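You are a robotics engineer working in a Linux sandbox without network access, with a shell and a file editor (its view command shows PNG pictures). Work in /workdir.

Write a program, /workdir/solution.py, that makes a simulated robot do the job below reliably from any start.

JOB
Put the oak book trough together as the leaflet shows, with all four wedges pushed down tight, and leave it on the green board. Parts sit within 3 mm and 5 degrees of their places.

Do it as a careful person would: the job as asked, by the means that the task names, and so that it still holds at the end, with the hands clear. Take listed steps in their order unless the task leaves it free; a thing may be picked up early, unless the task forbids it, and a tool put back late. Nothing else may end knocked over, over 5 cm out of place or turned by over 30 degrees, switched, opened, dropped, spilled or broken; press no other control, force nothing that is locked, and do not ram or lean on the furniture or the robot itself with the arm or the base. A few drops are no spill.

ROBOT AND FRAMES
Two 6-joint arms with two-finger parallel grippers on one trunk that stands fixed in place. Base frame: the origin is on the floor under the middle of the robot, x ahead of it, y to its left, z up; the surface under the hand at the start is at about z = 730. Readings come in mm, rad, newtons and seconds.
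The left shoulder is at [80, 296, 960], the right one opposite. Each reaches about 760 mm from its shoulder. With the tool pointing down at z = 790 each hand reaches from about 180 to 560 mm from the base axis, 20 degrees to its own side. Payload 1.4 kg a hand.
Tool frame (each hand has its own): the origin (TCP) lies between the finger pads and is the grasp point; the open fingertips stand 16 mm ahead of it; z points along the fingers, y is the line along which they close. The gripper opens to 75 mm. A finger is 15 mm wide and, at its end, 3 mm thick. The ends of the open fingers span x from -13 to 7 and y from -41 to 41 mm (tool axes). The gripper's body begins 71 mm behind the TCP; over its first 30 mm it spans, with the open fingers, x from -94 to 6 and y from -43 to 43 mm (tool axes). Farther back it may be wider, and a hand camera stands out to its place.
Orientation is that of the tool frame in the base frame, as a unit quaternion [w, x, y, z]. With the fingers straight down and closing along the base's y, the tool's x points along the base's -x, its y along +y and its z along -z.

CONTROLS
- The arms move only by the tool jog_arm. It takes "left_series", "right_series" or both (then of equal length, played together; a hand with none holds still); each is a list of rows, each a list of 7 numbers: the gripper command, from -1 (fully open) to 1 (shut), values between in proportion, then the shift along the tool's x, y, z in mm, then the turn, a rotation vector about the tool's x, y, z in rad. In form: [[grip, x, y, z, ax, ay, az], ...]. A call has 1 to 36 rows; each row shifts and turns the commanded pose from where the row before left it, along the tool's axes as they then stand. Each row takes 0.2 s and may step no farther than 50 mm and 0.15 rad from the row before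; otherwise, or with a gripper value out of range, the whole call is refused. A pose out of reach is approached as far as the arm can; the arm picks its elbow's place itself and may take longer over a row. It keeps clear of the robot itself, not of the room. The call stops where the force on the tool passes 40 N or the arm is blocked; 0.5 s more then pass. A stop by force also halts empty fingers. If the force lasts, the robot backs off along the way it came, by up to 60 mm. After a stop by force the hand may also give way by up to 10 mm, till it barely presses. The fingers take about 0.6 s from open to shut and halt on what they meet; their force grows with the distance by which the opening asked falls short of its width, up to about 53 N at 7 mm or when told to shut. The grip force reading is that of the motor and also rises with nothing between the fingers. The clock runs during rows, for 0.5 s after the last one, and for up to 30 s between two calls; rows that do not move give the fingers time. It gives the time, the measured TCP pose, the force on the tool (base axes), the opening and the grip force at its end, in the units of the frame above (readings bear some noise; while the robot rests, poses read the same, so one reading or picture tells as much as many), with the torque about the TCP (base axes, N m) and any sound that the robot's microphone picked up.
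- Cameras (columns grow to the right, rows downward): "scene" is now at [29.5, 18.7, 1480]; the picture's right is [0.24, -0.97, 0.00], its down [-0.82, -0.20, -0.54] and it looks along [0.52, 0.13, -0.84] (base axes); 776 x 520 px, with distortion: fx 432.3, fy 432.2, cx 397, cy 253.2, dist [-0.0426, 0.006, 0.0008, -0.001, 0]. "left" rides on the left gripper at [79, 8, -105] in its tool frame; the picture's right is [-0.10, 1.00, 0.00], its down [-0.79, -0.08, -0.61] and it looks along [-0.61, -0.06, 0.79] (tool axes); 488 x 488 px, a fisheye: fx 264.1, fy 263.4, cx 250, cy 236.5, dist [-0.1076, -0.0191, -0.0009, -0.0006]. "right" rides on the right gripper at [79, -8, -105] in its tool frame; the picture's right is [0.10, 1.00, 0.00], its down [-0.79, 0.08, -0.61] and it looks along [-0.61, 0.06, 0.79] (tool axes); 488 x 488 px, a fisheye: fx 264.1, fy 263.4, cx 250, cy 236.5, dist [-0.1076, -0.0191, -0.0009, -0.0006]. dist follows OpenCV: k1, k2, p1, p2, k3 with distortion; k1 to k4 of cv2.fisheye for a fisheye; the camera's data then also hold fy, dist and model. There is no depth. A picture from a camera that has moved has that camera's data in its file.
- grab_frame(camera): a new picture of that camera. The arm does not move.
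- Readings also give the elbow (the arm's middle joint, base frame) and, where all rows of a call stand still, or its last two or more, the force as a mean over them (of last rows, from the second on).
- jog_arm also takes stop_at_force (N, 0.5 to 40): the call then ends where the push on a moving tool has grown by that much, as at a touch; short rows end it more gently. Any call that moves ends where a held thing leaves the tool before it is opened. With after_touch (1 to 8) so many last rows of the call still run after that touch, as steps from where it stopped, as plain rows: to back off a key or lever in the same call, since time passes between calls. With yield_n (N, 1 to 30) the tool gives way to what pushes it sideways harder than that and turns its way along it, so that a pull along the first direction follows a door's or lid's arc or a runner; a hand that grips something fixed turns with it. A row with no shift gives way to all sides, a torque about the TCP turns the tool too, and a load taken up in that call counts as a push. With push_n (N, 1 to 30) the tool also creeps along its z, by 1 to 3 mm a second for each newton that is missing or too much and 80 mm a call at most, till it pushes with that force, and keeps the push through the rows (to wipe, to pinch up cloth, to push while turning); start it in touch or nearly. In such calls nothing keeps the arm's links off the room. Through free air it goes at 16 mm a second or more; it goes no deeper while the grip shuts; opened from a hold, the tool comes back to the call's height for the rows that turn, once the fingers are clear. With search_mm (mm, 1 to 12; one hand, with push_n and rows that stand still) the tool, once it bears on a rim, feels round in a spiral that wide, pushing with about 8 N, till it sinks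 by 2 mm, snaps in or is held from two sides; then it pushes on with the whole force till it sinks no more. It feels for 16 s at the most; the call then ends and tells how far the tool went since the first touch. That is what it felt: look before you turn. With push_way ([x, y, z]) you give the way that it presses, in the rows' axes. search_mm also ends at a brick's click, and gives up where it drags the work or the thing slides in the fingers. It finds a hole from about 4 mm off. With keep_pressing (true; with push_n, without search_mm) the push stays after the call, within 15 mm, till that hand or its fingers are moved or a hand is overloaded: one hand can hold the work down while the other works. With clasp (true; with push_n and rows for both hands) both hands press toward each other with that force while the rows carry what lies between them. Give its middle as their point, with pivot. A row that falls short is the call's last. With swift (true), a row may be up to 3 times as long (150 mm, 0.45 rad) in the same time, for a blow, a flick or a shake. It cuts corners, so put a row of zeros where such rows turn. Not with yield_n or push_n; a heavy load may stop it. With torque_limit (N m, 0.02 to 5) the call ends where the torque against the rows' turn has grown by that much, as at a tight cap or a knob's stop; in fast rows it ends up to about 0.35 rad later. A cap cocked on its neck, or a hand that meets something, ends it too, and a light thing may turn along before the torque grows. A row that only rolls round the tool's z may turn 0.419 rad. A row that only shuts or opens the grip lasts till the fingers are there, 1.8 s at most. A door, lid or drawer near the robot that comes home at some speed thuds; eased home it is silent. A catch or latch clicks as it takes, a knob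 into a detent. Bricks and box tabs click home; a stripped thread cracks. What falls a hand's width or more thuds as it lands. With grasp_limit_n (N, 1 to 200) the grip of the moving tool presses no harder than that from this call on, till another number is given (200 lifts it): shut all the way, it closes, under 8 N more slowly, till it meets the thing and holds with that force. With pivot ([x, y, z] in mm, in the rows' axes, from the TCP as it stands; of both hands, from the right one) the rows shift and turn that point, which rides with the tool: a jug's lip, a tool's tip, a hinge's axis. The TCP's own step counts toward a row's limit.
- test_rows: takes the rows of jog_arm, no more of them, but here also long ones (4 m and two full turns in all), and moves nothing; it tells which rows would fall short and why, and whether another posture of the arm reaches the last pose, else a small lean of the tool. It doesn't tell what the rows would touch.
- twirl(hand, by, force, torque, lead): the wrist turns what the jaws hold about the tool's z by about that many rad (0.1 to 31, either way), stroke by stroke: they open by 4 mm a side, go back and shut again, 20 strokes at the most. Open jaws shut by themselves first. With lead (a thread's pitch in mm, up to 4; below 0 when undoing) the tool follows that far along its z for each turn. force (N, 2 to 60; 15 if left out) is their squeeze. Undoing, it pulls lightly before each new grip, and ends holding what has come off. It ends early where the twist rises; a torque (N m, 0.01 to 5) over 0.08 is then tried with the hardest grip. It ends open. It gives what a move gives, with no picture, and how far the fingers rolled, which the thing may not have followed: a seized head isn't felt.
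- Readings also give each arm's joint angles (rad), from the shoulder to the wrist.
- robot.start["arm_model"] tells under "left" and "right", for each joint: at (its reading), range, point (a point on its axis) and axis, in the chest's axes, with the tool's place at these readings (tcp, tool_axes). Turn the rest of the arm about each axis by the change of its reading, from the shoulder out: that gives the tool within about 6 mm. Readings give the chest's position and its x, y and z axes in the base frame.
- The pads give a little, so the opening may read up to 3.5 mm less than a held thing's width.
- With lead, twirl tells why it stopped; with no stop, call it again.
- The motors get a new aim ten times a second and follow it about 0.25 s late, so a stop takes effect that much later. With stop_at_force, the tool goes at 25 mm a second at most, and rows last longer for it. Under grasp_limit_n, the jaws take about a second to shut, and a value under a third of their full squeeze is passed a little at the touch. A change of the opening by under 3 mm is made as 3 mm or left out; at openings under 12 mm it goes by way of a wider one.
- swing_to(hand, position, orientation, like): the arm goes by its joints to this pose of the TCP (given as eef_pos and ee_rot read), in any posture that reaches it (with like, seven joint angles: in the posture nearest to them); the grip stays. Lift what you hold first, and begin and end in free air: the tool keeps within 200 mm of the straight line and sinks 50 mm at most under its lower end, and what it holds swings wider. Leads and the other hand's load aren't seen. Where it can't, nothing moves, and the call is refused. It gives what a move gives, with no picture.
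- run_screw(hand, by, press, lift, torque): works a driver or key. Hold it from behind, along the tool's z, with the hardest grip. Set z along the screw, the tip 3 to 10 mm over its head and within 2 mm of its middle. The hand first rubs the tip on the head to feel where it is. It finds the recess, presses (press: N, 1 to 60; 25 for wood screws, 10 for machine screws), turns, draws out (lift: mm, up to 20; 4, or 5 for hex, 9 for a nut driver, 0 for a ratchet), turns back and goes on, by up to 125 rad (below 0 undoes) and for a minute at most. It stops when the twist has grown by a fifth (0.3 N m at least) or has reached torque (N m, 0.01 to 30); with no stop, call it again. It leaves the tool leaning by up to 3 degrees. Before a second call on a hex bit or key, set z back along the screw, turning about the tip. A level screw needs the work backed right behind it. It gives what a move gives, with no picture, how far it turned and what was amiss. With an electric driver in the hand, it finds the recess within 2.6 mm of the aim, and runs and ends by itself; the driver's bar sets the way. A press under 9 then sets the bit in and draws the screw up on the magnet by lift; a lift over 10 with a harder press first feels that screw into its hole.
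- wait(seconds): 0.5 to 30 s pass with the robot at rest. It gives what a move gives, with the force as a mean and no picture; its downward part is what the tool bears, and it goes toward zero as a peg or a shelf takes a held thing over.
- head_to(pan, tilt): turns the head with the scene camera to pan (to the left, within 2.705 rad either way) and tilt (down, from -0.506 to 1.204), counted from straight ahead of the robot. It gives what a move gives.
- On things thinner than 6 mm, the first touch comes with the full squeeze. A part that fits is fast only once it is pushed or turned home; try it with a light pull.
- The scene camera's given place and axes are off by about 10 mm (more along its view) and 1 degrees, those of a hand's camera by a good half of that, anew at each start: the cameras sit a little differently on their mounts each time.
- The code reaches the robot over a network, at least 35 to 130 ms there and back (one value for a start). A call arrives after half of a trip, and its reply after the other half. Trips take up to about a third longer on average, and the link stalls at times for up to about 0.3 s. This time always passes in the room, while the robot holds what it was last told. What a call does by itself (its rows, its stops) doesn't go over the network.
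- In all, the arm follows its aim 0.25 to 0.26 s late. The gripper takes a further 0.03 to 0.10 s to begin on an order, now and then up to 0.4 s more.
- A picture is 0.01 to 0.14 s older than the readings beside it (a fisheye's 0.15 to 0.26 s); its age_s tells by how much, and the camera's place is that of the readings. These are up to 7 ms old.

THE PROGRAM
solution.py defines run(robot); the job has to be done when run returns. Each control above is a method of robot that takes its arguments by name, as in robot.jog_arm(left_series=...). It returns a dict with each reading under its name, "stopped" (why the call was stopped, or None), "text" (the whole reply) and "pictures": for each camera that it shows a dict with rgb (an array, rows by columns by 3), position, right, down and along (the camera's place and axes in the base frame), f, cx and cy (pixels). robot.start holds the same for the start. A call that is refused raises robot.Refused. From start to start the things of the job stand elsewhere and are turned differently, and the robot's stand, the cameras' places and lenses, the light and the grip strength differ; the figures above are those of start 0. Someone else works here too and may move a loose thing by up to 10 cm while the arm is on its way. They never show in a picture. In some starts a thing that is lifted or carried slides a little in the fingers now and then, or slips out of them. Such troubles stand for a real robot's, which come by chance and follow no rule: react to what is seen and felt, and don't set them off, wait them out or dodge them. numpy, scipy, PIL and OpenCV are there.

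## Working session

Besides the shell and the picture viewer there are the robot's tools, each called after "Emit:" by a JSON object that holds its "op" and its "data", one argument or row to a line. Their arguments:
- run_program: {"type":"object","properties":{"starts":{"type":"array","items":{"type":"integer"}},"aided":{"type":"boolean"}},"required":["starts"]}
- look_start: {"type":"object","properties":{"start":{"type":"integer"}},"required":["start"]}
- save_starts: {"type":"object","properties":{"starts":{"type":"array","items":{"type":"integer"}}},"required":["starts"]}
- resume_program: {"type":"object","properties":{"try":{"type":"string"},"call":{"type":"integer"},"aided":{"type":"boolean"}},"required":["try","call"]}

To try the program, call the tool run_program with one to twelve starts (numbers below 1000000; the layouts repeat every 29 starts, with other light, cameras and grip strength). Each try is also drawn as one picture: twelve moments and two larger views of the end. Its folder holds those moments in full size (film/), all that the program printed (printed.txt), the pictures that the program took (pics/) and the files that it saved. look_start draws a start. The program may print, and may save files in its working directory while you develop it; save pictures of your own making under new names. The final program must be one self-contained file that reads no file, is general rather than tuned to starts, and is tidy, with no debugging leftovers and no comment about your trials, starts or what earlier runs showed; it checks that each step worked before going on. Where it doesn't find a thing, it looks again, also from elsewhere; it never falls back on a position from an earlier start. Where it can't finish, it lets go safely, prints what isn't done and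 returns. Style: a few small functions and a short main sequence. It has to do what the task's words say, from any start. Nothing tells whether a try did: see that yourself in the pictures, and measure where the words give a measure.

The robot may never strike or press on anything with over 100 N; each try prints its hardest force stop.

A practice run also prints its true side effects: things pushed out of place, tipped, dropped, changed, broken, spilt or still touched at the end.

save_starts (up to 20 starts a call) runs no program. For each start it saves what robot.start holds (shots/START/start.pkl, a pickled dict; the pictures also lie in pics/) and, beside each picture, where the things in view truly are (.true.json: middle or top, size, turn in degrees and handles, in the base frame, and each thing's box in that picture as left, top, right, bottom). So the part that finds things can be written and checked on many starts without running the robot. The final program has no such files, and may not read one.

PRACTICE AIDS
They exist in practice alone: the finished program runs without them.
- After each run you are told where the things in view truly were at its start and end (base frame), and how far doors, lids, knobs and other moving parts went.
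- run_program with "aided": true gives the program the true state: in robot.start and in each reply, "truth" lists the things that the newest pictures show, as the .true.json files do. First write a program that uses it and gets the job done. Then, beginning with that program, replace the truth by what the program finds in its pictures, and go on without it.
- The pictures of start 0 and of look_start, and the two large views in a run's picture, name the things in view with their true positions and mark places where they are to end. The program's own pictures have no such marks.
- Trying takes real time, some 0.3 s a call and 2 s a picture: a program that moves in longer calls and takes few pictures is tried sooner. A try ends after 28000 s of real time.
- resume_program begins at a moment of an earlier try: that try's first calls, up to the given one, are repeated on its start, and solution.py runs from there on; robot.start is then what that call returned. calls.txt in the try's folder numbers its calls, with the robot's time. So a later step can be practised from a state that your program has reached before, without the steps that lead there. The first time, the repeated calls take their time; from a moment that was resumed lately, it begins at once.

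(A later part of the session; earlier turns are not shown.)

```bash
cd /workdir; cat src/e_hand.py src/f_bench.py src/f_find.py
```

```text
# ---------------------------------------------------------------- the hands

FRICTION = np.array([7, 23, 18, 10, 14, 9]) * 1e-3
JITTER = np.array([1.2, 3, 3.5, 1.7, 1.3, 1.5]) * 1e-3
STIFFNESS = np.array([80, 80, 80, 10, 10, 10]) * 1e3
SUBSETS = [np.flatnonzero(s) for s in itertools.product((0, 1), repeat=6)][1:]


class Trouble(Exception):
    """A step did not go as it should; `part` is one that has to be found again."""

    def __init__(self, message, part=None):
        super().__init__(message)
        self.part = part


def read_pose(reply, side):
    w, x, y, z = reply[side + "_ee_rot"]
    return pose(reply[side + "_eef_pos"], Rotation.from_quat([x, y, z, w]).as_matrix())


class Hand(Thing):
    """An arm with its gripper and camera. Its pose is the true one, as far as the pictures have shown it."""

    def __init__(self, robot, side):
        super().__init__(side + " hand", read_pose(robot.start, side))
        self.robot, self.side, self.sign = robot, side, SIDES[side]
        self.attach(None, 6, 2)
        self.other, self.seen_at = None, self.at
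        self.camera = Thing(side, camera_pose(robot.start["pictures"][side]))
        self.camera.attach(self, 4.5, 0.5)
        self.fingers = {s: Thing("finger", self.T, FINGERS[s], self) for s in (1, -1)}
        self.palm = Thing("palm", self.T, PALM, self)
        self.aim, self.grip, self.burden, self.unbent = self.T, -1.0, None, None
        self.load, self.hold, self.width, self.standing, self.firm = None, None, 0.0, False, False
        self.lead = np.array([FRICTION, FRICTION]) * 1.15
        self.bias, self.base, self.offsets = np.zeros(12), np.eye(4), np.zeros(6)
        self.doubt = np.diag(np.r_[[0.04] * 6, [12] * 3, [0.03] * 3]) ** 2
        self.update(robot.start)

    def update(self, reply):
        self.reply, self.opening = reply, reply[self.side + "_opening"]
        self.q = joints_for(self.side, read_pose(reply, self.side))[0]
        self.place(self.pose_at(self.q))
        for s, finger in self.fingers.items():
            finger.place(self.T @ shift(y=s * self.opening / 2))

    def pose_at(self, q):
        return self.base @ links(self.side, q + self.offsets)[-1]

    def joints(self, T):
        q, stretch = joints_for(self.side, inv(self.base) @ T)
        q = q - self.offsets
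        return q, min(stretch, joints_for(self.side, links(self.side, q)[-1])[1])

    def jacobian(self, point, q):
        T = self.pose_at(q)
        return lever(point - T[:3, 3]) @ np.column_stack([gap(T, self.pose_at(q + 1e-4 * e)) / 1e-4 for e in np.eye(6)])

    def expect(self):
        """Before a picture: the farther the hand has gone since the last one, the less of what that showed still holds."""
        far, self.seen_at = min(norm(self.at - self.seen_at) / 100, 1), self.at
        if not self.burden:
            self.offsets = self.offsets + (0.1 + 0.3 * far) * (self.bias[:6] - self.offsets)
        self.place(self.pose_at(self.q))
        self.attach(None, 3 + 3 * far, 1 + far)

    def learn(self, unloaded):
        """Takes in a measured pose: the arm's joint offsets and the lie of its base follow from it."""
        foot = shift(60, 300 * self.sign, 900)
        if unloaded:
            miss = gap(self.base @ links(self.side, self.q + self.bias[:6])[-1], self.T)
            H = np.hstack([self.jacobian(self.at, self.q), lever(self.at - foot[:3, 3])])
            gain = self.doubt @ H.T @ np.linalg.inv(H @ self.doubt @ H.T + np.diag([4.0] * 3 + [0.016] * 3) ** 2)
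            self.bias += gain @ miss
            self.doubt -= gain @ H @ self.doubt
            self.base = moved(foot, self.bias[6:]) @ inv(foot)
        self.offsets = joints_for(self.side, inv(self.base) @ self.T)[0] - self.q

    def rows(self, aims):
        """The rows that take the arm's aim through these joint angles."""
        rows = []
        for q in aims:
            for T in between(self.aim, links(self.side, q)[-1], 42):
                step, self.aim = inv(self.aim) @ T, T
                rows.append([self.grip, *step[:3, 3].tolist(), *rotvec(step).tolist()])
        return rows

    def relax(self):
        """Makes the arm's aim the pose where it stands."""
        self.aim = read_pose(self.reply, self.side)
        self.update(self.robot.swing_to(hand=self.side, position=self.reply[self.side + "_eef_pos"], orientation=self.reply[self.side + "_ee_rot"]))

    def bend(self, q, forces):
        """How far the aim has to lie from joint angles q to put forces (base axes) on points that ride with the tool."""
        T = self.pose_at(q)
        J = self.jacobian(T[:3, 3], q)
        return sum(force @ (lever(apply(T @ inv(self.T), point) - T[:3, 3]) @ J)[:3] for point, force in forces) / STIFFNESS

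    def droop(self, q):
        """The bend that bears the load and puts the burden on it. A load that stands on the board is only kept upright."""
        if not self.load:
            return np.zeros(6)
        forces = [(apply(p.T, p.shape.corners.mean(0)), WEIGHT[p.name] * Z) for p in self.load.family()]
        if self.standing:
            forces.append((self.load.at, -Z - sum(force for _, force in forces)))
        if self.burden:
            forces.append((apply(self.T, self.burden[0]), self.burden[1]))
        return self.bend(q, forces)

    def sag(self, q):
        return (self.lead[0] - self.lead[1]) * 0.35 + self.droop(q)

    def aims(self, path):
        """Aims that take the arm through these joint angles, each joint led by its friction, and let it rest at the last."""
        steps = np.diff([self.q] + list(path), axis=0)
        aims = [q + self.sag(q) + 0.8 * FRICTION * np.tanh(step / 0.002) for q, step in zip(path, steps)]
        return aims + [aims[-1], path[-1] + self.sag(path[-1])]

    def follow(self, path):
        play({self: self.aims(path)})

    def glide(self, T, step=12):
        glide({self: T}, step)

    def nudge(self, T, point, weights):
        """One short pulse toward a nearby pose, on the joints that do it most surely. Gives whether it moved any."""
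        J = weights @ self.jacobian(point, self.q)
        miss = weights @ lever(point - self.at) @ gap(self.T, T)
        doubt = 0.1 * np.sum(J ** 2, axis=0)
        options = [(miss @ miss, np.zeros(6))]
        for some in SUBSETS:
            step, part = np.zeros(6), J[:, some]
            step[some] = np.linalg.solve(part.T @ part + np.diag(doubt[some]), part.T @ miss)
            options.append((np.sum((J @ step - miss) ** 2) + doubt @ step ** 2 + np.sum((part * JITTER[some]) ** 2), step))
        step = min(options, key=lambda o: o[0])[1] * 1.1
        if not step.any():
            return False
        way, before = np.sign(step), self.q
        used = ((way < 0).astype(int), np.arange(6))
        pulse = self.droop(before) + way * self.lead[used] + step + step.clip(-0.008, 0.008)
        play({self: [before + np.where(way == 0, self.sag(before), pulse), before + step + self.sag(before)]})
        went = self.q - before
        short = 0.7 * (np.abs(step) - went * way)
        self.lead[used] += np.abs(way) * np.where(went * way < 0.001, np.maximum(short, 0.002), short).clip(-0.008, 0.008)
        crept = (way == 0) * (went - went.clip(-0.003, 0.003))
        self.lead = (self.lead + np.outer((-1, 1), crept.clip(-0.008, 0.008))).clip(0.3 * FRICTION, 2.5 * FRICTION)
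        return True

    def settle(self, T, within, point=None, axes=np.eye(3), tries=8):
        """Nudges till a point that rides with the tool is where pose T has it, within so many mm along the axes and degrees about them."""
        tip = apply(inv(self.T), self.at if point is None else point)
        weights = np.kron(np.diag([1, np.degrees(1)]), axes.T) / np.reshape(within, (-1, 1))
        for _ in range(tries):
            point = apply(self.T, tip)
            if norm(weights @ lever(point - self.at) @ gap(self.T, T)) < 1 or not self.nudge(T, point, weights):
                break

    def set_opening(self, mm):
        self.grip = float(np.clip(1 - mm / 37.5, -1, 1))
        send({self: [[self.grip, 0, 0, 0, 0, 0, 0]] * 3})

    def balls(self, T, opening):
        """Centres and radii of balls that stand for the gripper, camera, wrist and forearm at a tool pose."""
        elbow, forearm, wrist, _ = (self.base @ P for P in links(self.side, joints_for(self.side, inv(self.base) @ T)[0]))
        camera = apply(inv(self.T), self.camera.at)
        fingers = FINGER_POINTS + [0, opening / 2, 0]
        half = max(43, opening / 2 + 22) - 12
        palm = box(np.linspace(-85, -5, 5), np.linspace(-half, half, 5), (-76, -90))
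        groups = [(apply(T, np.vstack([fingers, fingers * [1, -1, 1]])), 0), (apply(T, palm), 13),
                  (apply(T, box([-44], [0], (-115, -140))), 32), (apply(T, [camera - (0, 0, 6)]), 19),
                  (apply(T, np.linspace(camera, (-15, 0, -125), 6)), 6), ([wrist[:3, 3]], 44),
                  (np.linspace(forearm[:3, 3], elbow[:3, 3], 6), 42)]
        return np.vstack([g for g, _ in groups]), np.concatenate([np.full(len(g), r) for g, r in groups])


def send(series):
    """Sends each hand its rows. Both hands are read afterwards, since one may have pushed the other."""
    hand = next(iter(series))
    reply = hand.robot.jog_arm(**{h.side + "_series": rows for h, rows in series.items()})
    hand.update(reply)
    hand.other.update(reply)
    return reply


def play(aims):
    """Takes the aims of one hand or both through joint angles, one every 0.2 s."""
    series = {hand: hand.rows(path) for hand, path in aims.items()}
    count = max(map(len, series.values()))
    for k in range(0, count, 36):
        reply = send({hand: (rows + [[hand.grip, 0, 0, 0, 0, 0, 0]] * (count - len(rows)))[k:k + 36] for hand, rows in series.items()})
        if reply["stopped"] or "out of reach" in reply["text"]:
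            for hand in aims:
                hand.relax()
            raise Trouble(f"the arm was stopped: {reply['stopped'] or 'out of reach'}")


def glide(goals, step):
    """Takes one hand or both straight to their goals, so many mm a row."""
    play({hand: hand.aims([hand.joints(P)[0] for P in between(hand.T, T, step)]) for hand, T in goals.items()})


def brace(hands, point, force):
    """From their next move on, the first hand puts a force (base axes) on a point and the second holds against it."""
    for hand, sign in zip(hands, (1, -1)):
        hand.unbent = hand.unbent if hand.burden else hand.offsets
        hand.burden = apply(inv(hand.T), point), sign * force


def let_up(hands):
    """The hands that are braced stop pressing together, and stay where they are."""
    goals = {hand: hand.T for hand in hands if hand.burden}
    for hand in goals:
        hand.burden, hand.offsets = None, hand.unbent
    if goals:
        glide(goals, 12)


def push(hands, point, force, sway=0.0):
    """The first hand bears on a point with a force for a moment, by bending its soft joints, and the second holds against it.

    With sway, a side force circles round the force's line and grows to so many newtons."""
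    def aim(hand, force):
        bend = hand.bend(hand.q, [(point, force)])
        return hand.q + hand.sag(hand.q) + bend + FRICTION * np.tanh(bend / FRICTION)
    way = force / norm(force)
    side = np.cross(way, X) / norm(np.cross(way, X))
    circles = [force + sway * (k + 6) / 23 * apply(spin(way, 60 * k), side) for k in range(18 * bool(sway))]
    for forces in ([force * k / 4 for k in range(1, 5)] + circles + [force] * 2, [force * 0.6, force * 0.3, 0 * force, 0 * force]):
        play({hand: [aim(hand, sign * f) for f in forces] for hand, sign in zip(hands, (1, -1))})


# ---------------------------------------------------------------- the bench: what is where

# The point that a joined part turns about.
PIVOTS = {"shelf": (0, 119, 0), "rail": (0, 119, 0), "end": (-21, 0, 39), "wedge": (0, 0, 36)}
# For each kind of joint: how far it may stray between two looks, and its lower and upper limits (mm, degrees).
PLAY = {"loose": ((0.2, 1, 0.2, 1, 0.3, 1), (-0.3, -48, -0.3, -4, -2, -4), (0.3, 0, 0.3, 4, 2, 4)),
        "wedged": ((0.2, 0.4, 0.2, 1, 0.3, 0.7), (-0.3, -2, -0.3, -4, -2, -3), (0.3, 0, 0.3, 4, 2, 3)),
        "framed": ((0.2, 0.4, 0.2, 0.1, 0.3, 0.1), (-0.4, -2.5, -0.4, -0.2, -1, -0.2), (0.4, 2.5, 0.4, 0.2, 1, 0.2)),
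        "pocket": ((0.1,) * 6, (-0.2,) * 6, (0.2,) * 6),
        "slot": ((0.2, 0.3, 0.4, 0.7, 0.4, 0.5), (-0.4, -1, -2, -4, -2, -3), (0.4, 1.5, 40, 4, 2, 3))}


def misfit(part, target, point=(0, 0, 0)):
    """How far a point of the part is from where the target pose has it, and its turn in degrees, in the target's axes."""
    off = inv(target) @ part.T
    return np.r_[apply(off, point) - point, np.degrees(rotvec(off))]


def sunk(bar, end, side):
    """How far the bar's tenon on that side (1: left) reaches into or through the end."""
    return END_HALF + side * apply(inv(end.T) @ bar.T, (0, side * TIP, 0))[1]


def share_found(things):
    """What share of these things' outlines the last pictures showed, and how much of them was in view."""
    in_view = sum(t.in_view for t in things)
    return sum(t.found * t.in_view for t in things) / max(in_view, 1), in_view


class Bench:
    """The robot's hands and cameras, the board and the parts."""

    def __init__(self, robot):
        self.robot = robot
        self.left, self.right = self.hands = Hand(robot, "left"), Hand(robot, "right")
        self.left.other, self.right.other = self.right, self.left
        self.head = Thing("head", camera_pose(robot.start["pictures"]["scene"]))
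        self.head.attach(None, 0.5, 0.05)
        self.head.camera = Thing("scene", self.head.T, parent=self.head)
        self.board = Thing("board", shift(z=BOARD_Z), SHAPES["board"])
        self.parts = [Thing(name, np.eye(4), SHAPES[name]) for name in ("shelf", "rail", "end", "end", "block")]
        self.shelf, self.rail, *self.ends, self.block = self.parts
        self.bars = self.shelf, self.rail
        self.wedges = [Thing("wedge", shift(x, 0, 5), SHAPES["wedge"]) for x in POCKETS]
        self.parts += self.wedges
        self.joints = {wedge: (self.block, wedge.T) for wedge in self.wedges}
        self.tight, self.views, self.block_home = [], [], None
        self.relink()

    def seats(self, part):
        """Where a part can be joined: each host with the part's pose in its axes."""
        if part in self.wedges:
            return [(self.block, shift(x, 0, 5)) for x in POCKETS] + [(bar, slot_of(bar.name, s)) for bar in self.bars for s in (1, -1)]
        if part is self.ends[1]:
            return [(self.shelf, inv(seat_of("shelf")) @ seat_of("end"))]
        return [(self.ends[0], seat_of(part.name))] if part in self.bars else []

    def wedge_in(self, bar, side):
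        return next((w for w in self.wedges if self.host(w) is bar and self.joints[w][1][1, 3] * side > 0), None)

    def host(self, part):
        return self.joints.get(part, [None])[0]

    def height(self, wedge):
        """How far a wedge stands above its seat."""
        host, seat = self.joints[wedge]
        return misfit(wedge, host.T @ seat)[2]

    def joint(self, part):
        """A joined part's host, its seat there and its play. Between two standing ends the rail keeps parallel to the shelf."""
        host, seat = self.joints[part]
        if part in self.wedges:
            return host, seat, PLAY["pocket" if host is self.block else "slot"]
        if part is self.rail and self.ends[1] in self.joints and self.right.load is not self.ends[1]:
            return self.shelf, inv(seat_of("shelf")) @ seat, PLAY["framed"]
        return host, seat, PLAY["wedged" if self.wedge_in(part, 1) in self.tight else "loose"]

    def view(self, camera):
        return View(self.robot.grab_frame(camera=camera.name)["pictures"][camera.name], camera)

    def blockers(self):
        return [t for hand in self.hands for t in (hand.palm, *hand.fingers.values())]

    def relink(self):
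        """Hangs each part on what bears it: a hand, a part that it is joined to, or the board."""
        loads = {hand.load: hand for hand in self.hands if hand.load}
        joints = {part: self.joint(part) for part in self.joints}
        for part in self.parts:
            part.attach(None, 0, 0)
        hung = list(loads)
        for root in list(loads) + self.parts:
            if root in loads:
                give = 0.1 if loads[root].firm else 1.5
                root.attach(loads[root], (give, 0.4, give), (0.5, give, 0.5), loads[root].T)
            elif root in hung:
                continue
            else:
                root.rest()
                hung.append(root)
            chain = [] if root in self.wedges else [root]
            for near in chain:
                for part, (host, seat, (stray, *limits)) in joints.items():
                    far = {part: host, host: part}.get(near)
                    if far and far not in hung:
                        point = PIVOTS[part.name]
                        frame = host.T @ seat @ pose(point)
                        off = misfit(part, host.T @ seat, point).clip(*limits)
                        motion = frame @ pose(off[:3], np.radians(off[3:])) @ inv(part.T @ pose(point))
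                        far.place((motion if far is part else inv(motion)) @ far.T)
                        far.attach(near, stray[:3], stray[3:], frame)
                        hung.append(far)
                        chain.append(far)

    def look(self, *eyes):
        """Takes pictures with these hands or the head, and brings their poses and those of the parts in line with them."""
        views = self.views = [self.view(eye.camera) for eye in eyes]
        hands = [hand for hand in self.hands if hand in eyes or hand.load]
        for hand in hands:
            hand.expect()
        self.relink()
        free = sorted({*eyes, *hands, *self.parts}, key=lambda t: (len(t.lineage()), t.name))

        def restore(state):
            for thing, (T, thing.found, thing.in_view) in state.items():
                thing.place(T)

        def explain(scale, reaches):
            share = fit(views, [self.board] + self.parts, {t: t.freedom(scale) for t in free}, self.blockers(), reaches)
            return share, {t: (t.T, t.found, t.in_view) for t in free}
        before = {t: (t.T, t.found, t.in_view) for t in free}
        share, best = explain(1, FINE)
        if share < 0.85:
            restore(before)
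            other_share, other = explain(2.5, COARSE + FINE)
            share, best = (other_share, other) if other_share > share + 0.03 else (share, best)
        restore(best)
        for root, drop in itertools.product([p for p in self.parts if p.parent not in self.parts], (0, 18, 36)):
            found, in_view = share_found(root.family())
            if found < 0.7 and in_view > 30 and (root.parent or not drop):  # it may have been pushed, or have slid in the fingers
                root.place(shift(z=-drop) @ root.T)
                others = [p for p in self.parts if p not in root.family()]
                fit(views, root.family(), {root: root.freedom(8)}, others + self.blockers(), COARSE + FINE)
                other_share, other = explain(1, FINE[2:])
                if other_share > share and (np.array(share_found(root.family())) > (found + 0.15, 0.7 * in_view)).all():
                    share, best = other_share, other
                restore(best)
        for hand in hands:
            hand.learn(share > 0.8 and not hand.load)
        return share


# ---------------------------------------------------------------- finding things with no first guess

LIES = {
    "shelf": [shift(z=9), shift(z=29) @ spin(Y, 90)],
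    "rail": [shift(z=22), shift(z=9) @ spin(Y, 90)],
    "end": [np.eye(4), pose((0, 65, 9), X * np.pi / 2), pose((0, -65, 9), -X * np.pi / 2)],
    "block": [np.eye(4)],
    "wedge": [pose((-32, 0, 3.8), Y * np.pi / 2), *(shift(0, 32 * s, 4.8) @ spin(X, 86.8 * s) for s in (1, -1))],
}


def flat(T):
    """The pose on the board under pose T, with the same heading."""
    return shift(*T[:2, 3], BOARD_Z) @ spin(Z, heading(T))


def plane_map(view, colour, centre, blockers):
    """How well each spot on the board's plane, 2 mm apart, shows a material; what is known to hide it counts as not."""
    corner = np.array([centre[0] - 400, centre[1] - 700, BOARD_Z])
    spots = corner + 2.0 * np.stack([*np.mgrid[:400, :700], np.zeros((400, 700))], -1)
    pixels, inside = view.project(spots)
    like = (likeness(view.sample(pixels), colour) * inside).astype(np.float32)
    eye = view.camera.at
    for thing in blockers:
        for corners in thing.shape.pieces:
            points = apply(thing.T, corners)
            if points[:, 2].max() < eye[2] - 10:
                shadow = eye + (points - eye) * ((eye[2] - BOARD_Z) / (eye[2] - points[:, 2:]))
                cv2.fillConvexPoly(like, cv2.convexHull(((shadow - corner)[:, 1::-1] / 2).round().astype(np.int32)), 0)
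    return cv2.GaussianBlur(like, (0, 0), 0.8), corner


def guesses(view, part, lie, like, corner, region):
    """The likeliest poses of a part that lies in the given way, by its outline in a plane map."""
    shape, eye = part.shape, view.camera.at
    some, middle = slice(None, None, max(1, len(shape.points) // 110)), apply(lie, shape.corners.mean(0))

    def at(points, values=like):
        shadow = eye[:2] + (points[..., :2] - eye[:2]) * ((eye[2] - BOARD_Z) / (eye[2] - points[..., 2:]))
        cells = ((shadow - corner[:2]) / 2 + 0.5).astype(int)
        return values[cells[..., 0].clip(0, like.shape[0] - 1), cells[..., 1].clip(0, like.shape[1] - 1)]
    places = region + [0, 0, middle[2]]
    places = places[(at(places) > 0.5) & (at(places, cv2.blur(like, (61, 61))) < 0.85)]
    results, widest = [], 180 if part.name in ("end", "wedge") else 90
    for yaw in np.arange(-widest, widest, 600 / np.ptp(shape.corners, axis=0).max()):
        T = spin(Z, yaw) @ pose(-middle) @ lie
        likely = places[at(places[:, None] + 0.8 * apply(T, shape.corners[::2])).mean(1) > 0.6]
        points, a, b = apply(T, shape.points[some]), shape.side_a[some] @ T[:3, :3].T, shape.side_b[some] @ T[:3, :3].T
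        outline = ((eye - likely) @ a.T > 0) != ((eye - likely) @ b.T > 0)
        edge = likely[:, None] + points
        score = ((at(edge - 2.5 * (a + b)) - at(edge + 3.5 * (a + b))) * outline).sum(1) / outline.sum(1)
        results += [(score[k], pose(likely[k]) @ T) for k in np.argsort(-score)[:20]]
    best = []
    for _, T in sorted(results, key=lambda r: -r[0])[:200]:
        if len(best) < 4 and all(np.abs(apply(T, shape.corners) - apply(B, shape.corners)).max() > 15 for B in best):
            best.append(T)
    return best


def search(bench, view, part):
    """Looks for a part where it was, in the wedges' seats, and all over the board and round it. Gives whether it was found."""
    known = [p for p in bench.parts if p.found > 0.6 and p not in part.family()] + bench.blockers()
    before = part.T

    def nearby():
        places = [host.T @ seat @ shift(z=up) for host, seat in bench.seats(part) for up in (0, 15)] if part in bench.wedges else []
        return [before] + [T for T in places if all(norm(w.at - T[:3, 3]) > 19 for w in bench.wedges if w in known)]

    def anywhere():
        like, corner = plane_map(view, part.shape.colour, bench.board.at, known)
        x, y = (260, 480) if part in bench.wedges else (168, 400)
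        region = box(np.arange(-x, x + 1, 4), np.arange(-y, y + 1, 4), [0])
        beyond = (np.abs(region[:, :2]) - (165, 380)).max(1)
        if part in bench.wedges:  # the shadow of the board's edge looks like a wedge
            region = region[(beyond < -6) | (beyond > 22)]
        for lie in [inv(flat(before)) @ before] * (part in bench.bars and bool(part.children)) + LIES[part.name]:
            yield from guesses(view, part, lie, like, corner, apply(bench.board.T, region))
    part.rest()
    for seeds, least in ((nearby, 0.65 if part in bench.wedges else 0.9), (lambda: itertools.chain([before], anywhere()), 0.7)):
        part.found = best_fit([view], [part], part, seeds(), 3, known + part.family()[1:], [(6, 4, 3, 2, 2)], enough=0.9)
        if part.found > least:
            return True
    part.place(before)
    part.found = 0
    return False


def rejoin(bench):
    """Works out from where the parts are which of them are joined."""
    bench.joints = {}
    for part in bench.parts:
        for host, seat in bench.seats(part):
            _, low, high = PLAY["slot" if part in bench.wedges else "loose"]
            off = misfit(part, host.T @ seat, PIVOTS[part.name])
            if np.abs(off - off.clip(low, high)).max() < 5:
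                bench.joints[part] = host, seat
    bench.tight = [w for w in bench.tight if bench.host(w) in bench.bars]
    bench.relink()


def find_board(bench, view):
    like, corner = plane_map(view, "green", (480, 0), [])
    results = []
    for yaw in range(-30, 31, 2):
        stencil = np.zeros((360, 480), np.float32)
        for grow, value in ((25, -1), (0, 1)):
            corners = apply(spin(Z, yaw), box((-165 - grow, 165 + grow), (-380 - grow, 380 + grow), [0]))
            cv2.fillConvexPoly(stencil, cv2.convexHull((corners[:, 1::-1] / 2 + (240, 180)).astype(np.int32)), value)
        score = cv2.filter2D(like, -1, stencil, borderType=cv2.BORDER_CONSTANT) / (stencil > 0).sum()
        cell = np.unravel_index(score.argmax(), score.shape)
        results.append((score.max(), pose(corner + 2 * np.r_[cell, 0]) @ spin(Z, yaw)))
    score, T = max(results, key=lambda r: r[0])
    bench.board.place(T)
    bench.board.rest()
    freedom = {bench.board: bench.board.freedom(20), bench.head: bench.head.freedom(20)}
    return score > 0.4 and fit([view], [bench.board], freedom, bench.blockers(), (16,) + FINE) > 0.5


def locate_hand(bench, hand):
    """Finds how the camera sits on the gripper from the fingers in its picture, then the hand's true pose from the board and the parts."""
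    view = bench.view(hand.camera)
    seeds = [hand.T @ pose(off) @ inv(hand.T) @ hand.camera.T for off in (0 * X, 7 * X, -7 * X, 7 * Z, -7 * Z, 6 * Y, -6 * Y)]
    if best_fit([view], list(hand.fingers.values()), hand.camera, seeds, 1, [hand.palm], enough=0.92) < 0.6:
        return False
    seeds = [moved(hand.T, np.r_[0, 0, 0, 0.07 * axis]) for axis in (0 * Y, Y, -Y, X, -X, Z, -Z)]
    if best_fit([view], [bench.board] + bench.parts, hand, seeds, 2.5, bench.blockers()) < 0.6:
        return False
    hand.learn(True)
    return True
```

```bash
cd /workdir; cat src/g_move.py src/h_grip.py
```

```text
# ---------------------------------------------------------------- moving about

# Room that is left to the leaflet behind the board and to other things beside it, in the board's axes.
SURROUNDS = Shape([box((190, 600), (-900, 900), (0, 280)), box((100, 600), (-900, -515), (0, 220))], pitch=50)
# The robot's trunk and shoulders, which it will not take its hands near.
TRUNK = Shape([box((-200, 172), (-412, 412), (600, 868))] + [box((-20, 140), (y - 70, y + 70), (600, 985)) for y in (300, -300)], pitch=50)
DETOURS = sorted(box((0, -50, -120), (0, 45, 110), (0, 30, 70, 120, 190)), key=norm)


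def clearance(bench, hand, T, opening=None, skip=(), alone=False):
    """The smallest gap (mm) between anything else and the hand with what it carries, at tool pose T."""
    centres, radii = hand.balls(T, hand.opening if opening is None else opening)
    as_read = links(hand.side, joints_for(hand.side, inv(hand.base) @ T)[0] - hand.offsets)[-1]
    gaps = [(TRUNK.distance(apply(as_read @ inv(T), centres)) - radii).min() - 3]
    parts = [p for p in bench.parts if p not in skip]
    gaps.append((centres[:, 2] - np.where(radii > 0, radii, -12)).min() - BOARD_Z)
    carried = [p for p in parts if p in hand.family()]
    for part in carried:
        points = apply(T @ inv(hand.T) @ part.T, part.shape.points[::7])
        centres, radii = np.vstack([centres, points]), np.r_[radii, 0.025 * norm(points - T[:3, 3], axis=1)]
        gaps.append(points[:, 2].min() + 12 - BOARD_Z)
    gaps.append((SURROUNDS.distance(apply(inv(bench.board.T), centres)) - radii).min())
    gaps += [(p.shape.distance(apply(inv(p.T), centres)) - radii).min() for p in parts if p not in carried]
    if not alone:
        theirs, their_radii = hand.other.balls(hand.other.T, hand.other.opening)
        gaps.append((cdist(centres, theirs) - radii[:, None] - their_radii).min() - 5)
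    return min(gaps)


def ease(bench, hand, poses, opening=None, skip=()):
    """Ratings of the hand's reach and room at these poses: 1 or more is ample, below 0 it cannot be there."""
    yield from (hand.joints(T)[1] / 0.25 for T in poses)
    yield from (clearance(bench, hand, T, opening, skip, True) / 10 for T in poses)


def choose(options, ratings):
    """The first of the options whose ratings are all ample, else the one whose worst is best; and that rating."""
    best = None, -np.inf
    for option in options:
        worst = 1
        for rating in ratings(option):
            worst = min(worst, rating)
            if worst < best[1] + 0.05:
                break
        else:
            best = option, worst
            if worst > 0.95:
                break
    return best


def detours(hand, T):
    """Joint angles at pose T and round it: nearer to the robot, out to the hand's own side and higher up."""
    around = [hand.joints(pose(offset * (1, hand.sign, 1)) @ T)[0] for offset in DETOURS]
    return around[:1] + [q.clip(LOW + (0.1, 0.1, 0.62, 0.1, 0.1, 0.1), HIGH - 0.1) for q in around[1:]]


def leg(hand, start, end):
    """Joint angles from one posture to another, a row's step apart."""
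    change = gap(hand.pose_at(start), hand.pose_at(end))
    count = int(max(norm(change[:3]) / 25, norm(change[3:]) / 0.11, np.abs(end - start).max() / 0.1) + 0.99)
    return list(np.linspace(start, end, count + 1)[1:])


def travel(bench, hand, goal):
    """Takes the hand to a pose by the shortest way that is free."""
    if hand.joints(goal)[1] < 0:
        raise Trouble(f"the {hand.name} cannot reach its place")
    ends = [(P[:3, 3], clearance(bench, hand, P)) for P in (hand.T, goal)]
    least = min(5, *(room for _, room in ends)) - 3
    stops = detours(hand, hand.T) + detours(hand, goal)
    places, last = np.array([hand.pose_at(q)[:3, 3] for q in stops]), len(DETOURS)

    def rate(i, j):
        path = [stops[i]] + leg(hand, stops[i], stops[j])
        halves = [q for a, b in zip(path, path[1:]) for q in ((a + b) / 2, b)]
        for P in map(hand.pose_at, halves[2::5] + halves):
            wanted = min(20, *(room + 0.3 * norm(P[:3, 3] - at) - 2 for at, room in ends))
            yield (clearance(bench, hand, P) - least) / (wanted - least)
    worst = functools.cache(lambda i, j: min(rate(i, j), default=1))
    routes = sorted(([0, i, last + j, last] for i in range(last) for j in range(last)), key=lambda r: norm(np.diff(places[r], axis=0), axis=1).sum())
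    route, rating = choose(routes, lambda r: itertools.chain([worst(*r[:2]), worst(*r[2:])], rate(*r[1:3])))
    if rating < 0:
        raise Trouble(f"the {hand.name} has no free way")
    hand.follow([q for i, j in zip(route, route[1:]) for q in leg(hand, stops[i], stops[j])] or [hand.q])


def make_way(bench, hand, goal):
    """Moves the hand aside where the other hand, with its load, would come too near it at that goal."""
    other, now = hand.other, hand.other.T

    def ratings(q):
        for T in (goal, now):
            other.place(T)
            room = clearance(bench, hand, hand.pose_at(q))
            other.place(now)
            yield room / 20
    if min(ratings(hand.q)) < 1:
        travel(bench, hand, hand.pose_at(choose(detours(hand, hand.T), ratings)[0]))


def park(bench, hand):
    travel(bench, hand, shift(290, 440 * hand.sign, 1000) @ tool(-45 * hand.sign, 25))


def viewpoints(bench):
    """Pictures of the board: from the head, then from each empty hand held over it."""
    yield bench.view(bench.head.camera)
    for y, hand in itertools.product((200, 0), bench.hands):
        if not hand.load:
            places = [bench.board.T @ shift(x, hand.sign * (y - nearer), 190) @ tool(0, -10) for nearer in (0, 70, -70, -140, 140) for x in (0, -60, -120)]
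            place, rating = choose(places, lambda T: ease(bench, hand, [T]))
            if rating > 0.3:
                travel(bench, hand, place)
                bench.look(hand)
                yield bench.views[0]
                park(bench, hand)


def find_again(bench, lost):
    """Finds the lost parts, and any others that are not where they were thought to be."""
    for view in viewpoints(bench):
        bench.relink()
        loose = sorted((p for p in bench.parts if p.lineage()[-1] in bench.parts), key=lambda p: len(p.lineage()))
        fit([view], loose, {p: p.freedom(2) for p in loose}, bench.blockers() + [p for p in bench.parts if p not in loose], FINE[2:])
        doubted = [p for p in loose if p in lost or (p.found < 0.75 and p.in_view > 25 and not view.fisheye)]
        for part in doubted:
            part.found = 0
        lost = [p for p in doubted if not search(bench, view, p)]
        if not lost:
            return rejoin(bench)
    raise Trouble(f"the {lost[0].name} was not found", lost[0])


def survey(bench):
    """Finds the board, the parts and the hands."""
    for hand in bench.hands:
        hand.glide(shift(z=1000 - hand.at[2]) @ hand.T, 25)
        bench.board.place(shift(450, 50, BOARD_Z))
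        park(bench, hand)
    for pan, tilt in ((None, None), (0, 1.0), (0.4, 1.0), (-0.4, 1.0)):
        if tilt:
            bench.robot.head_to(pan=pan, tilt=tilt)
            bench.head.place(camera_pose(bench.robot.grab_frame(camera="scene")["pictures"]["scene"]))
        view = bench.view(bench.head.camera)
        if find_board(bench, view):
            break
    else:
        raise Trouble("the green board was not found")
    lost = [p for p in (*bench.bars, *bench.ends, bench.block) if not search(bench, view, p)]
    things = [bench.board] + bench.parts
    fit([view], things, {t: t.freedom(2) for t in things} | {bench.head: bench.head.freedom(20)}, bench.blockers(), FINE[2:])
    for hand in bench.hands:
        for yaw in (45, 25, 60):
            if locate_hand(bench, hand):
                break
            travel(bench, hand, shift(310, 380 * hand.sign, 980) @ tool(-yaw * hand.sign, 10))
        else:
            raise Trouble(f"the {hand.name}'s camera does not make out the board")
    if lost:
        find_again(bench, lost)
    bench.ends.sort(key=lambda end: -end.at[1])


# ---------------------------------------------------------------- taking, carrying and letting go

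# Each part's width between fingers that close along its x, y or z, and the room left on either side as they come and go.
WIDTHS = {"shelf": (58, 0, 18), "rail": (18, 0, 44), "end": (0, 18, 0), "block": (0, 44, 0), "wedge": (7.6, 12.3, 0)}
ROOM = {"shelf": 8.5, "rail": 11, "end": 14, "block": 12, "wedge": 7}


def width_at(part, grasp):
    return WIDTHS[part.name][np.abs(grasp[:3, 1]).argmax()]


def opening_for(part, grasp):
    return width_at(part, grasp) + 2 * ROOM[part.name]


def grasps(hand, part):
    """Tool poses, in the part's axes, in which the hand can hold it as it lies."""
    up = part.T[2, :3]
    if part.name == "end":
        return [shift(-18, 0, 98) @ tool(0, pitch) for pitch in (35, 20, 50)] * bool(up[2] > 0.7)
    if part.name == "block":
        return [shift(-55, 0, 24) @ tool(0, pitch) for pitch in (30, 15, 45)]
    if part.name == "wedge":
        across = np.cross(up, Z) / norm(np.cross(up, Z))
        lying = pose((0, 0, 22), np.column_stack([np.cross(across, up), across, up]))
        return [lying @ shift(z=12.5) @ tool(yaw, pitch) for pitch in (0, 20, -20) for yaw in (0, 180)]
    places = {"left": (0, -25), "right": (-25, -50)}[hand.side]
    return [spin(Y, 0 if up[2] > 0.7 else -90) @ shift(0, y, 9) @ tool(-90 * hand.sign, pitch) for y in places for pitch in (28, 40, 15)]


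def best_grasp(bench, hand, part, T):
    """The easiest grasp on the part, were it at pose T, and its rating."""
    def ratings(grasp):
        return ease(bench, hand, [T @ grasp @ shift(z=-back) for back in (0, 30, 65)], opening_for(part, grasp), part.family())
    return choose(grasps(hand, part), ratings)


def off_by(hand, T):
    miss = gap(hand.T, T)
    return norm(np.r_[miss[:3], 50 * miss[3:]])


def gauge(bench, wedge):
    """Finds in the last picture how deep a wedge sits in its slot. Mainly its two ends show that, so each depth is tried."""
    bar, seat = bench.joints[wedge]
    others = [p for p in bench.parts if p is not wedge] + bench.blockers()

    def hits_less_misses(T):
        wedge.place(T)
        fit(bench.views, [wedge], {wedge: wedge.freedom()}, others, FINE[-2:])
        return (2 * wedge.found - 1) * wedge.in_view
    hits_less_misses(max((bar.T @ slot_of(bar.name, np.sign(seat[1, 3]), depth) for depth in np.arange(TIGHT + 1, 8, -1.5)), key=hits_less_misses))


def come_near(bench, hand, part, grasp):
    """Brings the open hand in front of its grasp on a part, and makes sure of the part from there.

    From afar a hand arrives a good way off, most of all the first time, and a loose part may have been moved.
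    So the hand first stops where it has room for both."""
    front, room = grasp @ shift(z=-65), 14 if hand.width else 40
    top = 0 if part.parent else corners_of(bench, part, part.T)[:, 2].max() + 16
    first, _ = choose(detours(hand, part.T @ front), lambda q: np.divide([hand.pose_at(q)[2, 3] - top, clearance(bench, hand, hand.pose_at(q))], room))
    for k in range(4):
        travel(bench, hand, part.T @ front if k else hand.pose_at(first))
        hand.set_opening(opening_for(part, grasp))
        bench.look(hand)
        if part in bench.wedges and bench.host(part) in bench.bars:
            gauge(bench, part)
        elif part.found < 0.75 and not part.parent:
            search(bench, bench.views[0], part)
        if part.found > 0.5 and off_by(hand, part.T @ front) < 22:
            return
    raise Trouble(f"the {part.name} is not where it was", part)


def take(bench, hand, part, grasp):
    """Closes the hand on a part; `grasp` is the tool's pose in the part's axes."""
    come_near(bench, hand, part, grasp)
    within = 1 if part.name == "wedge" else 1.6
    for back in (25, 0, 0, 0):
        goal, seen_at = part.T @ grasp @ shift(z=-back), part.at
        if off_by(hand, goal) < 1.5 * within:
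            break
        if off_by(hand, goal) > 12:
            hand.glide(goal @ shift(z=-3))
        hand.settle(goal, 3 if back else within)
        bench.look(hand)
        if norm(part.at - seen_at) > 12 or (part.found < 0.5 and (back or part not in bench.wedges)):
            raise Trouble(f"the {part.name} has moved", part)
    hand.set_opening(0)
    hand.width = width_at(part, grasp)
    if abs(hand.opening + 1 - hand.width) > 3:
        raise Trouble(f"the {hand.name} missed the {part.name}", part)
    hand.load, hand.hold, hand.standing, hand.firm, part.handled = part, apply(inv(part.T), hand.at), True, False, True
    bench.relink()


def carry_to(hand, T):
    """The tool pose that brings the hand's load to pose T."""
    return T @ inv(hand.load.T) @ hand.T


def check_hold(hand):
    """Makes sure that the hand still has its load. A hold that has gone bad is told once: it still serves to put the load down."""
    part = hand.load
    if hand.opening < hand.width - 4.5:
        raise Trouble(f"the {hand.name} has lost the {part.name}", part)
    if hand.hold is not None and (share_found(part.family())[0] < 0.4 or (part.name == "end" and norm(apply(part.T, hand.hold) - hand.at) > 14)):
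        hand.hold = None
        raise Trouble(f"the {part.name} has slid in the {hand.name}", part)


def lift(bench, hand, mm):
    hand.standing = False
    hand.glide(shift(z=mm) @ hand.T, 8)
    bench.look(hand)
    check_hold(hand)


def release(bench, hand):
    """Opens the hand and draws it back."""
    part, hand.load = hand.load, None
    hand.follow([hand.q])
    hand.set_opening(hand.width + 2 * ROOM[part.name])
    bench.relink()
    hand.glide(hand.T @ shift(z=-45))
    bench.look(hand)


def corners_of(bench, part, T):
    """The corners of a part and of what hangs on it, were it at pose T."""
    return np.vstack([apply(T @ inv(part.T) @ p.T, p.shape.corners) for p in part.family() if p in bench.parts])


def resting(bench, part, T):
    """Pose T, tipped about its x axis till a bar that sticks out of it touches the board too."""
    if bench.shelf not in part.family()[1:] or bench.ends[1] in part.family():
        return T
    edge = T @ shift(y=-END_HALF)
    _, y, z = apply(inv(edge), corners_of(bench, part, T)).T
    return edge @ pose(turn=X * np.min(z[y < -100] / -y[y < -100])) @ inv(edge) @ T


def on_board(bench, points):
    return (np.abs(apply(inv(bench.board.T), points)[:, :2]) < (162, 375)).all()


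def spots(bench, part, yaws):
    """Places on the board for a part: where it is, then the others from the nearest on."""
    places = [bench.board.T @ shift(x, y) @ spin(Z, yaw) for x in range(-90, 91, 15) for y in range(-340, 261, 20) for yaw in yaws]
    places.sort(key=lambda T: norm(T[:2, 3] - part.at[:2]) + 3 * abs(heading(inv(flat(part.T)) @ T)))
    return [T for T in [flat(part.T)] + places if on_board(bench, corners_of(bench, part, T))]


def stand(bench, hand, T):
    """Sets the load on the board at pose T and keeps hold of it."""
    if not hand.standing or norm(hand.load.at - T[:3, 3]) > 5:
        if hand.standing:
            lift(bench, hand, 8)
        travel(bench, hand, shift(z=7) @ carry_to(hand, T))
        bench.look(hand)
        check_hold(hand)
        hand.glide(shift(z=1) @ carry_to(hand, T), 3)
        hand.standing = True
    hand.glide(carry_to(hand, T), 3)
    bench.look(hand)


def put_down(bench, hand, T):
    stand(bench, hand, T)
    if bench.shelf in hand.load.family()[1:]:
        stand(bench, hand, resting(bench, hand.load, flat(hand.load.T)))
    release(bench, hand)


def fetch(bench, hand, part):
    """Takes a part; the other hand first brings it nearer where this one cannot reach it."""
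    if hand.load is part:
        return
    if hand.load:
        set_aside(bench, hand)
    helper, lie = hand.other, inv(flat(part.T)) @ part.T
    alone = part not in bench.joints and part is not bench.host(bench.shelf)
    if alone and best_grasp(bench, hand, part, part.T)[1] < 0.4 < best_grasp(bench, helper, part, part.T)[1]:
        if helper.load:
            set_aside(bench, helper)
        take(bench, helper, part, best_grasp(bench, helper, part, part.T)[0])

        def ratings(T):
            yield from ease(bench, helper, [carry_to(helper, T)], helper.opening + 17)
            yield 1.3 * best_grasp(bench, hand, part, T)[1]
        yaws = range(0, 360, 45) if part in bench.wedges else (0, -12, -24)
        put_down(bench, helper, choose([T @ lie for T in spots(bench, part, yaws)], ratings)[0])
        park(bench, helper)
    grasp, rating = best_grasp(bench, hand, part, part.T)
    if rating < -0.3:
        raise Trouble(f"the {hand.name} cannot get at the {part.name}")
    take(bench, hand, part, grasp)


def set_aside(bench, hand):
    """Puts the hand's load down on the nearest free place."""
    part = hand.load
    if not hand.standing:
        lie = min(LIES[part.name], key=lambda L: (L @ inv(part.T) @ hand.T)[2, 2])
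        places = [resting(bench, part, T @ lie) for T in spots(bench, part, range(0, 360, 45) if part in bench.wedges else (0, -20, 20))]
        stand(bench, hand, choose(places, lambda T: ease(bench, hand, [carry_to(hand, T), carry_to(hand, T) @ shift(z=-45)], hand.opening + 20))[0])
    if bench.shelf in part.family()[1:]:
        stand(bench, hand, resting(bench, part, flat(part.T)))
    release(bench, hand)
```

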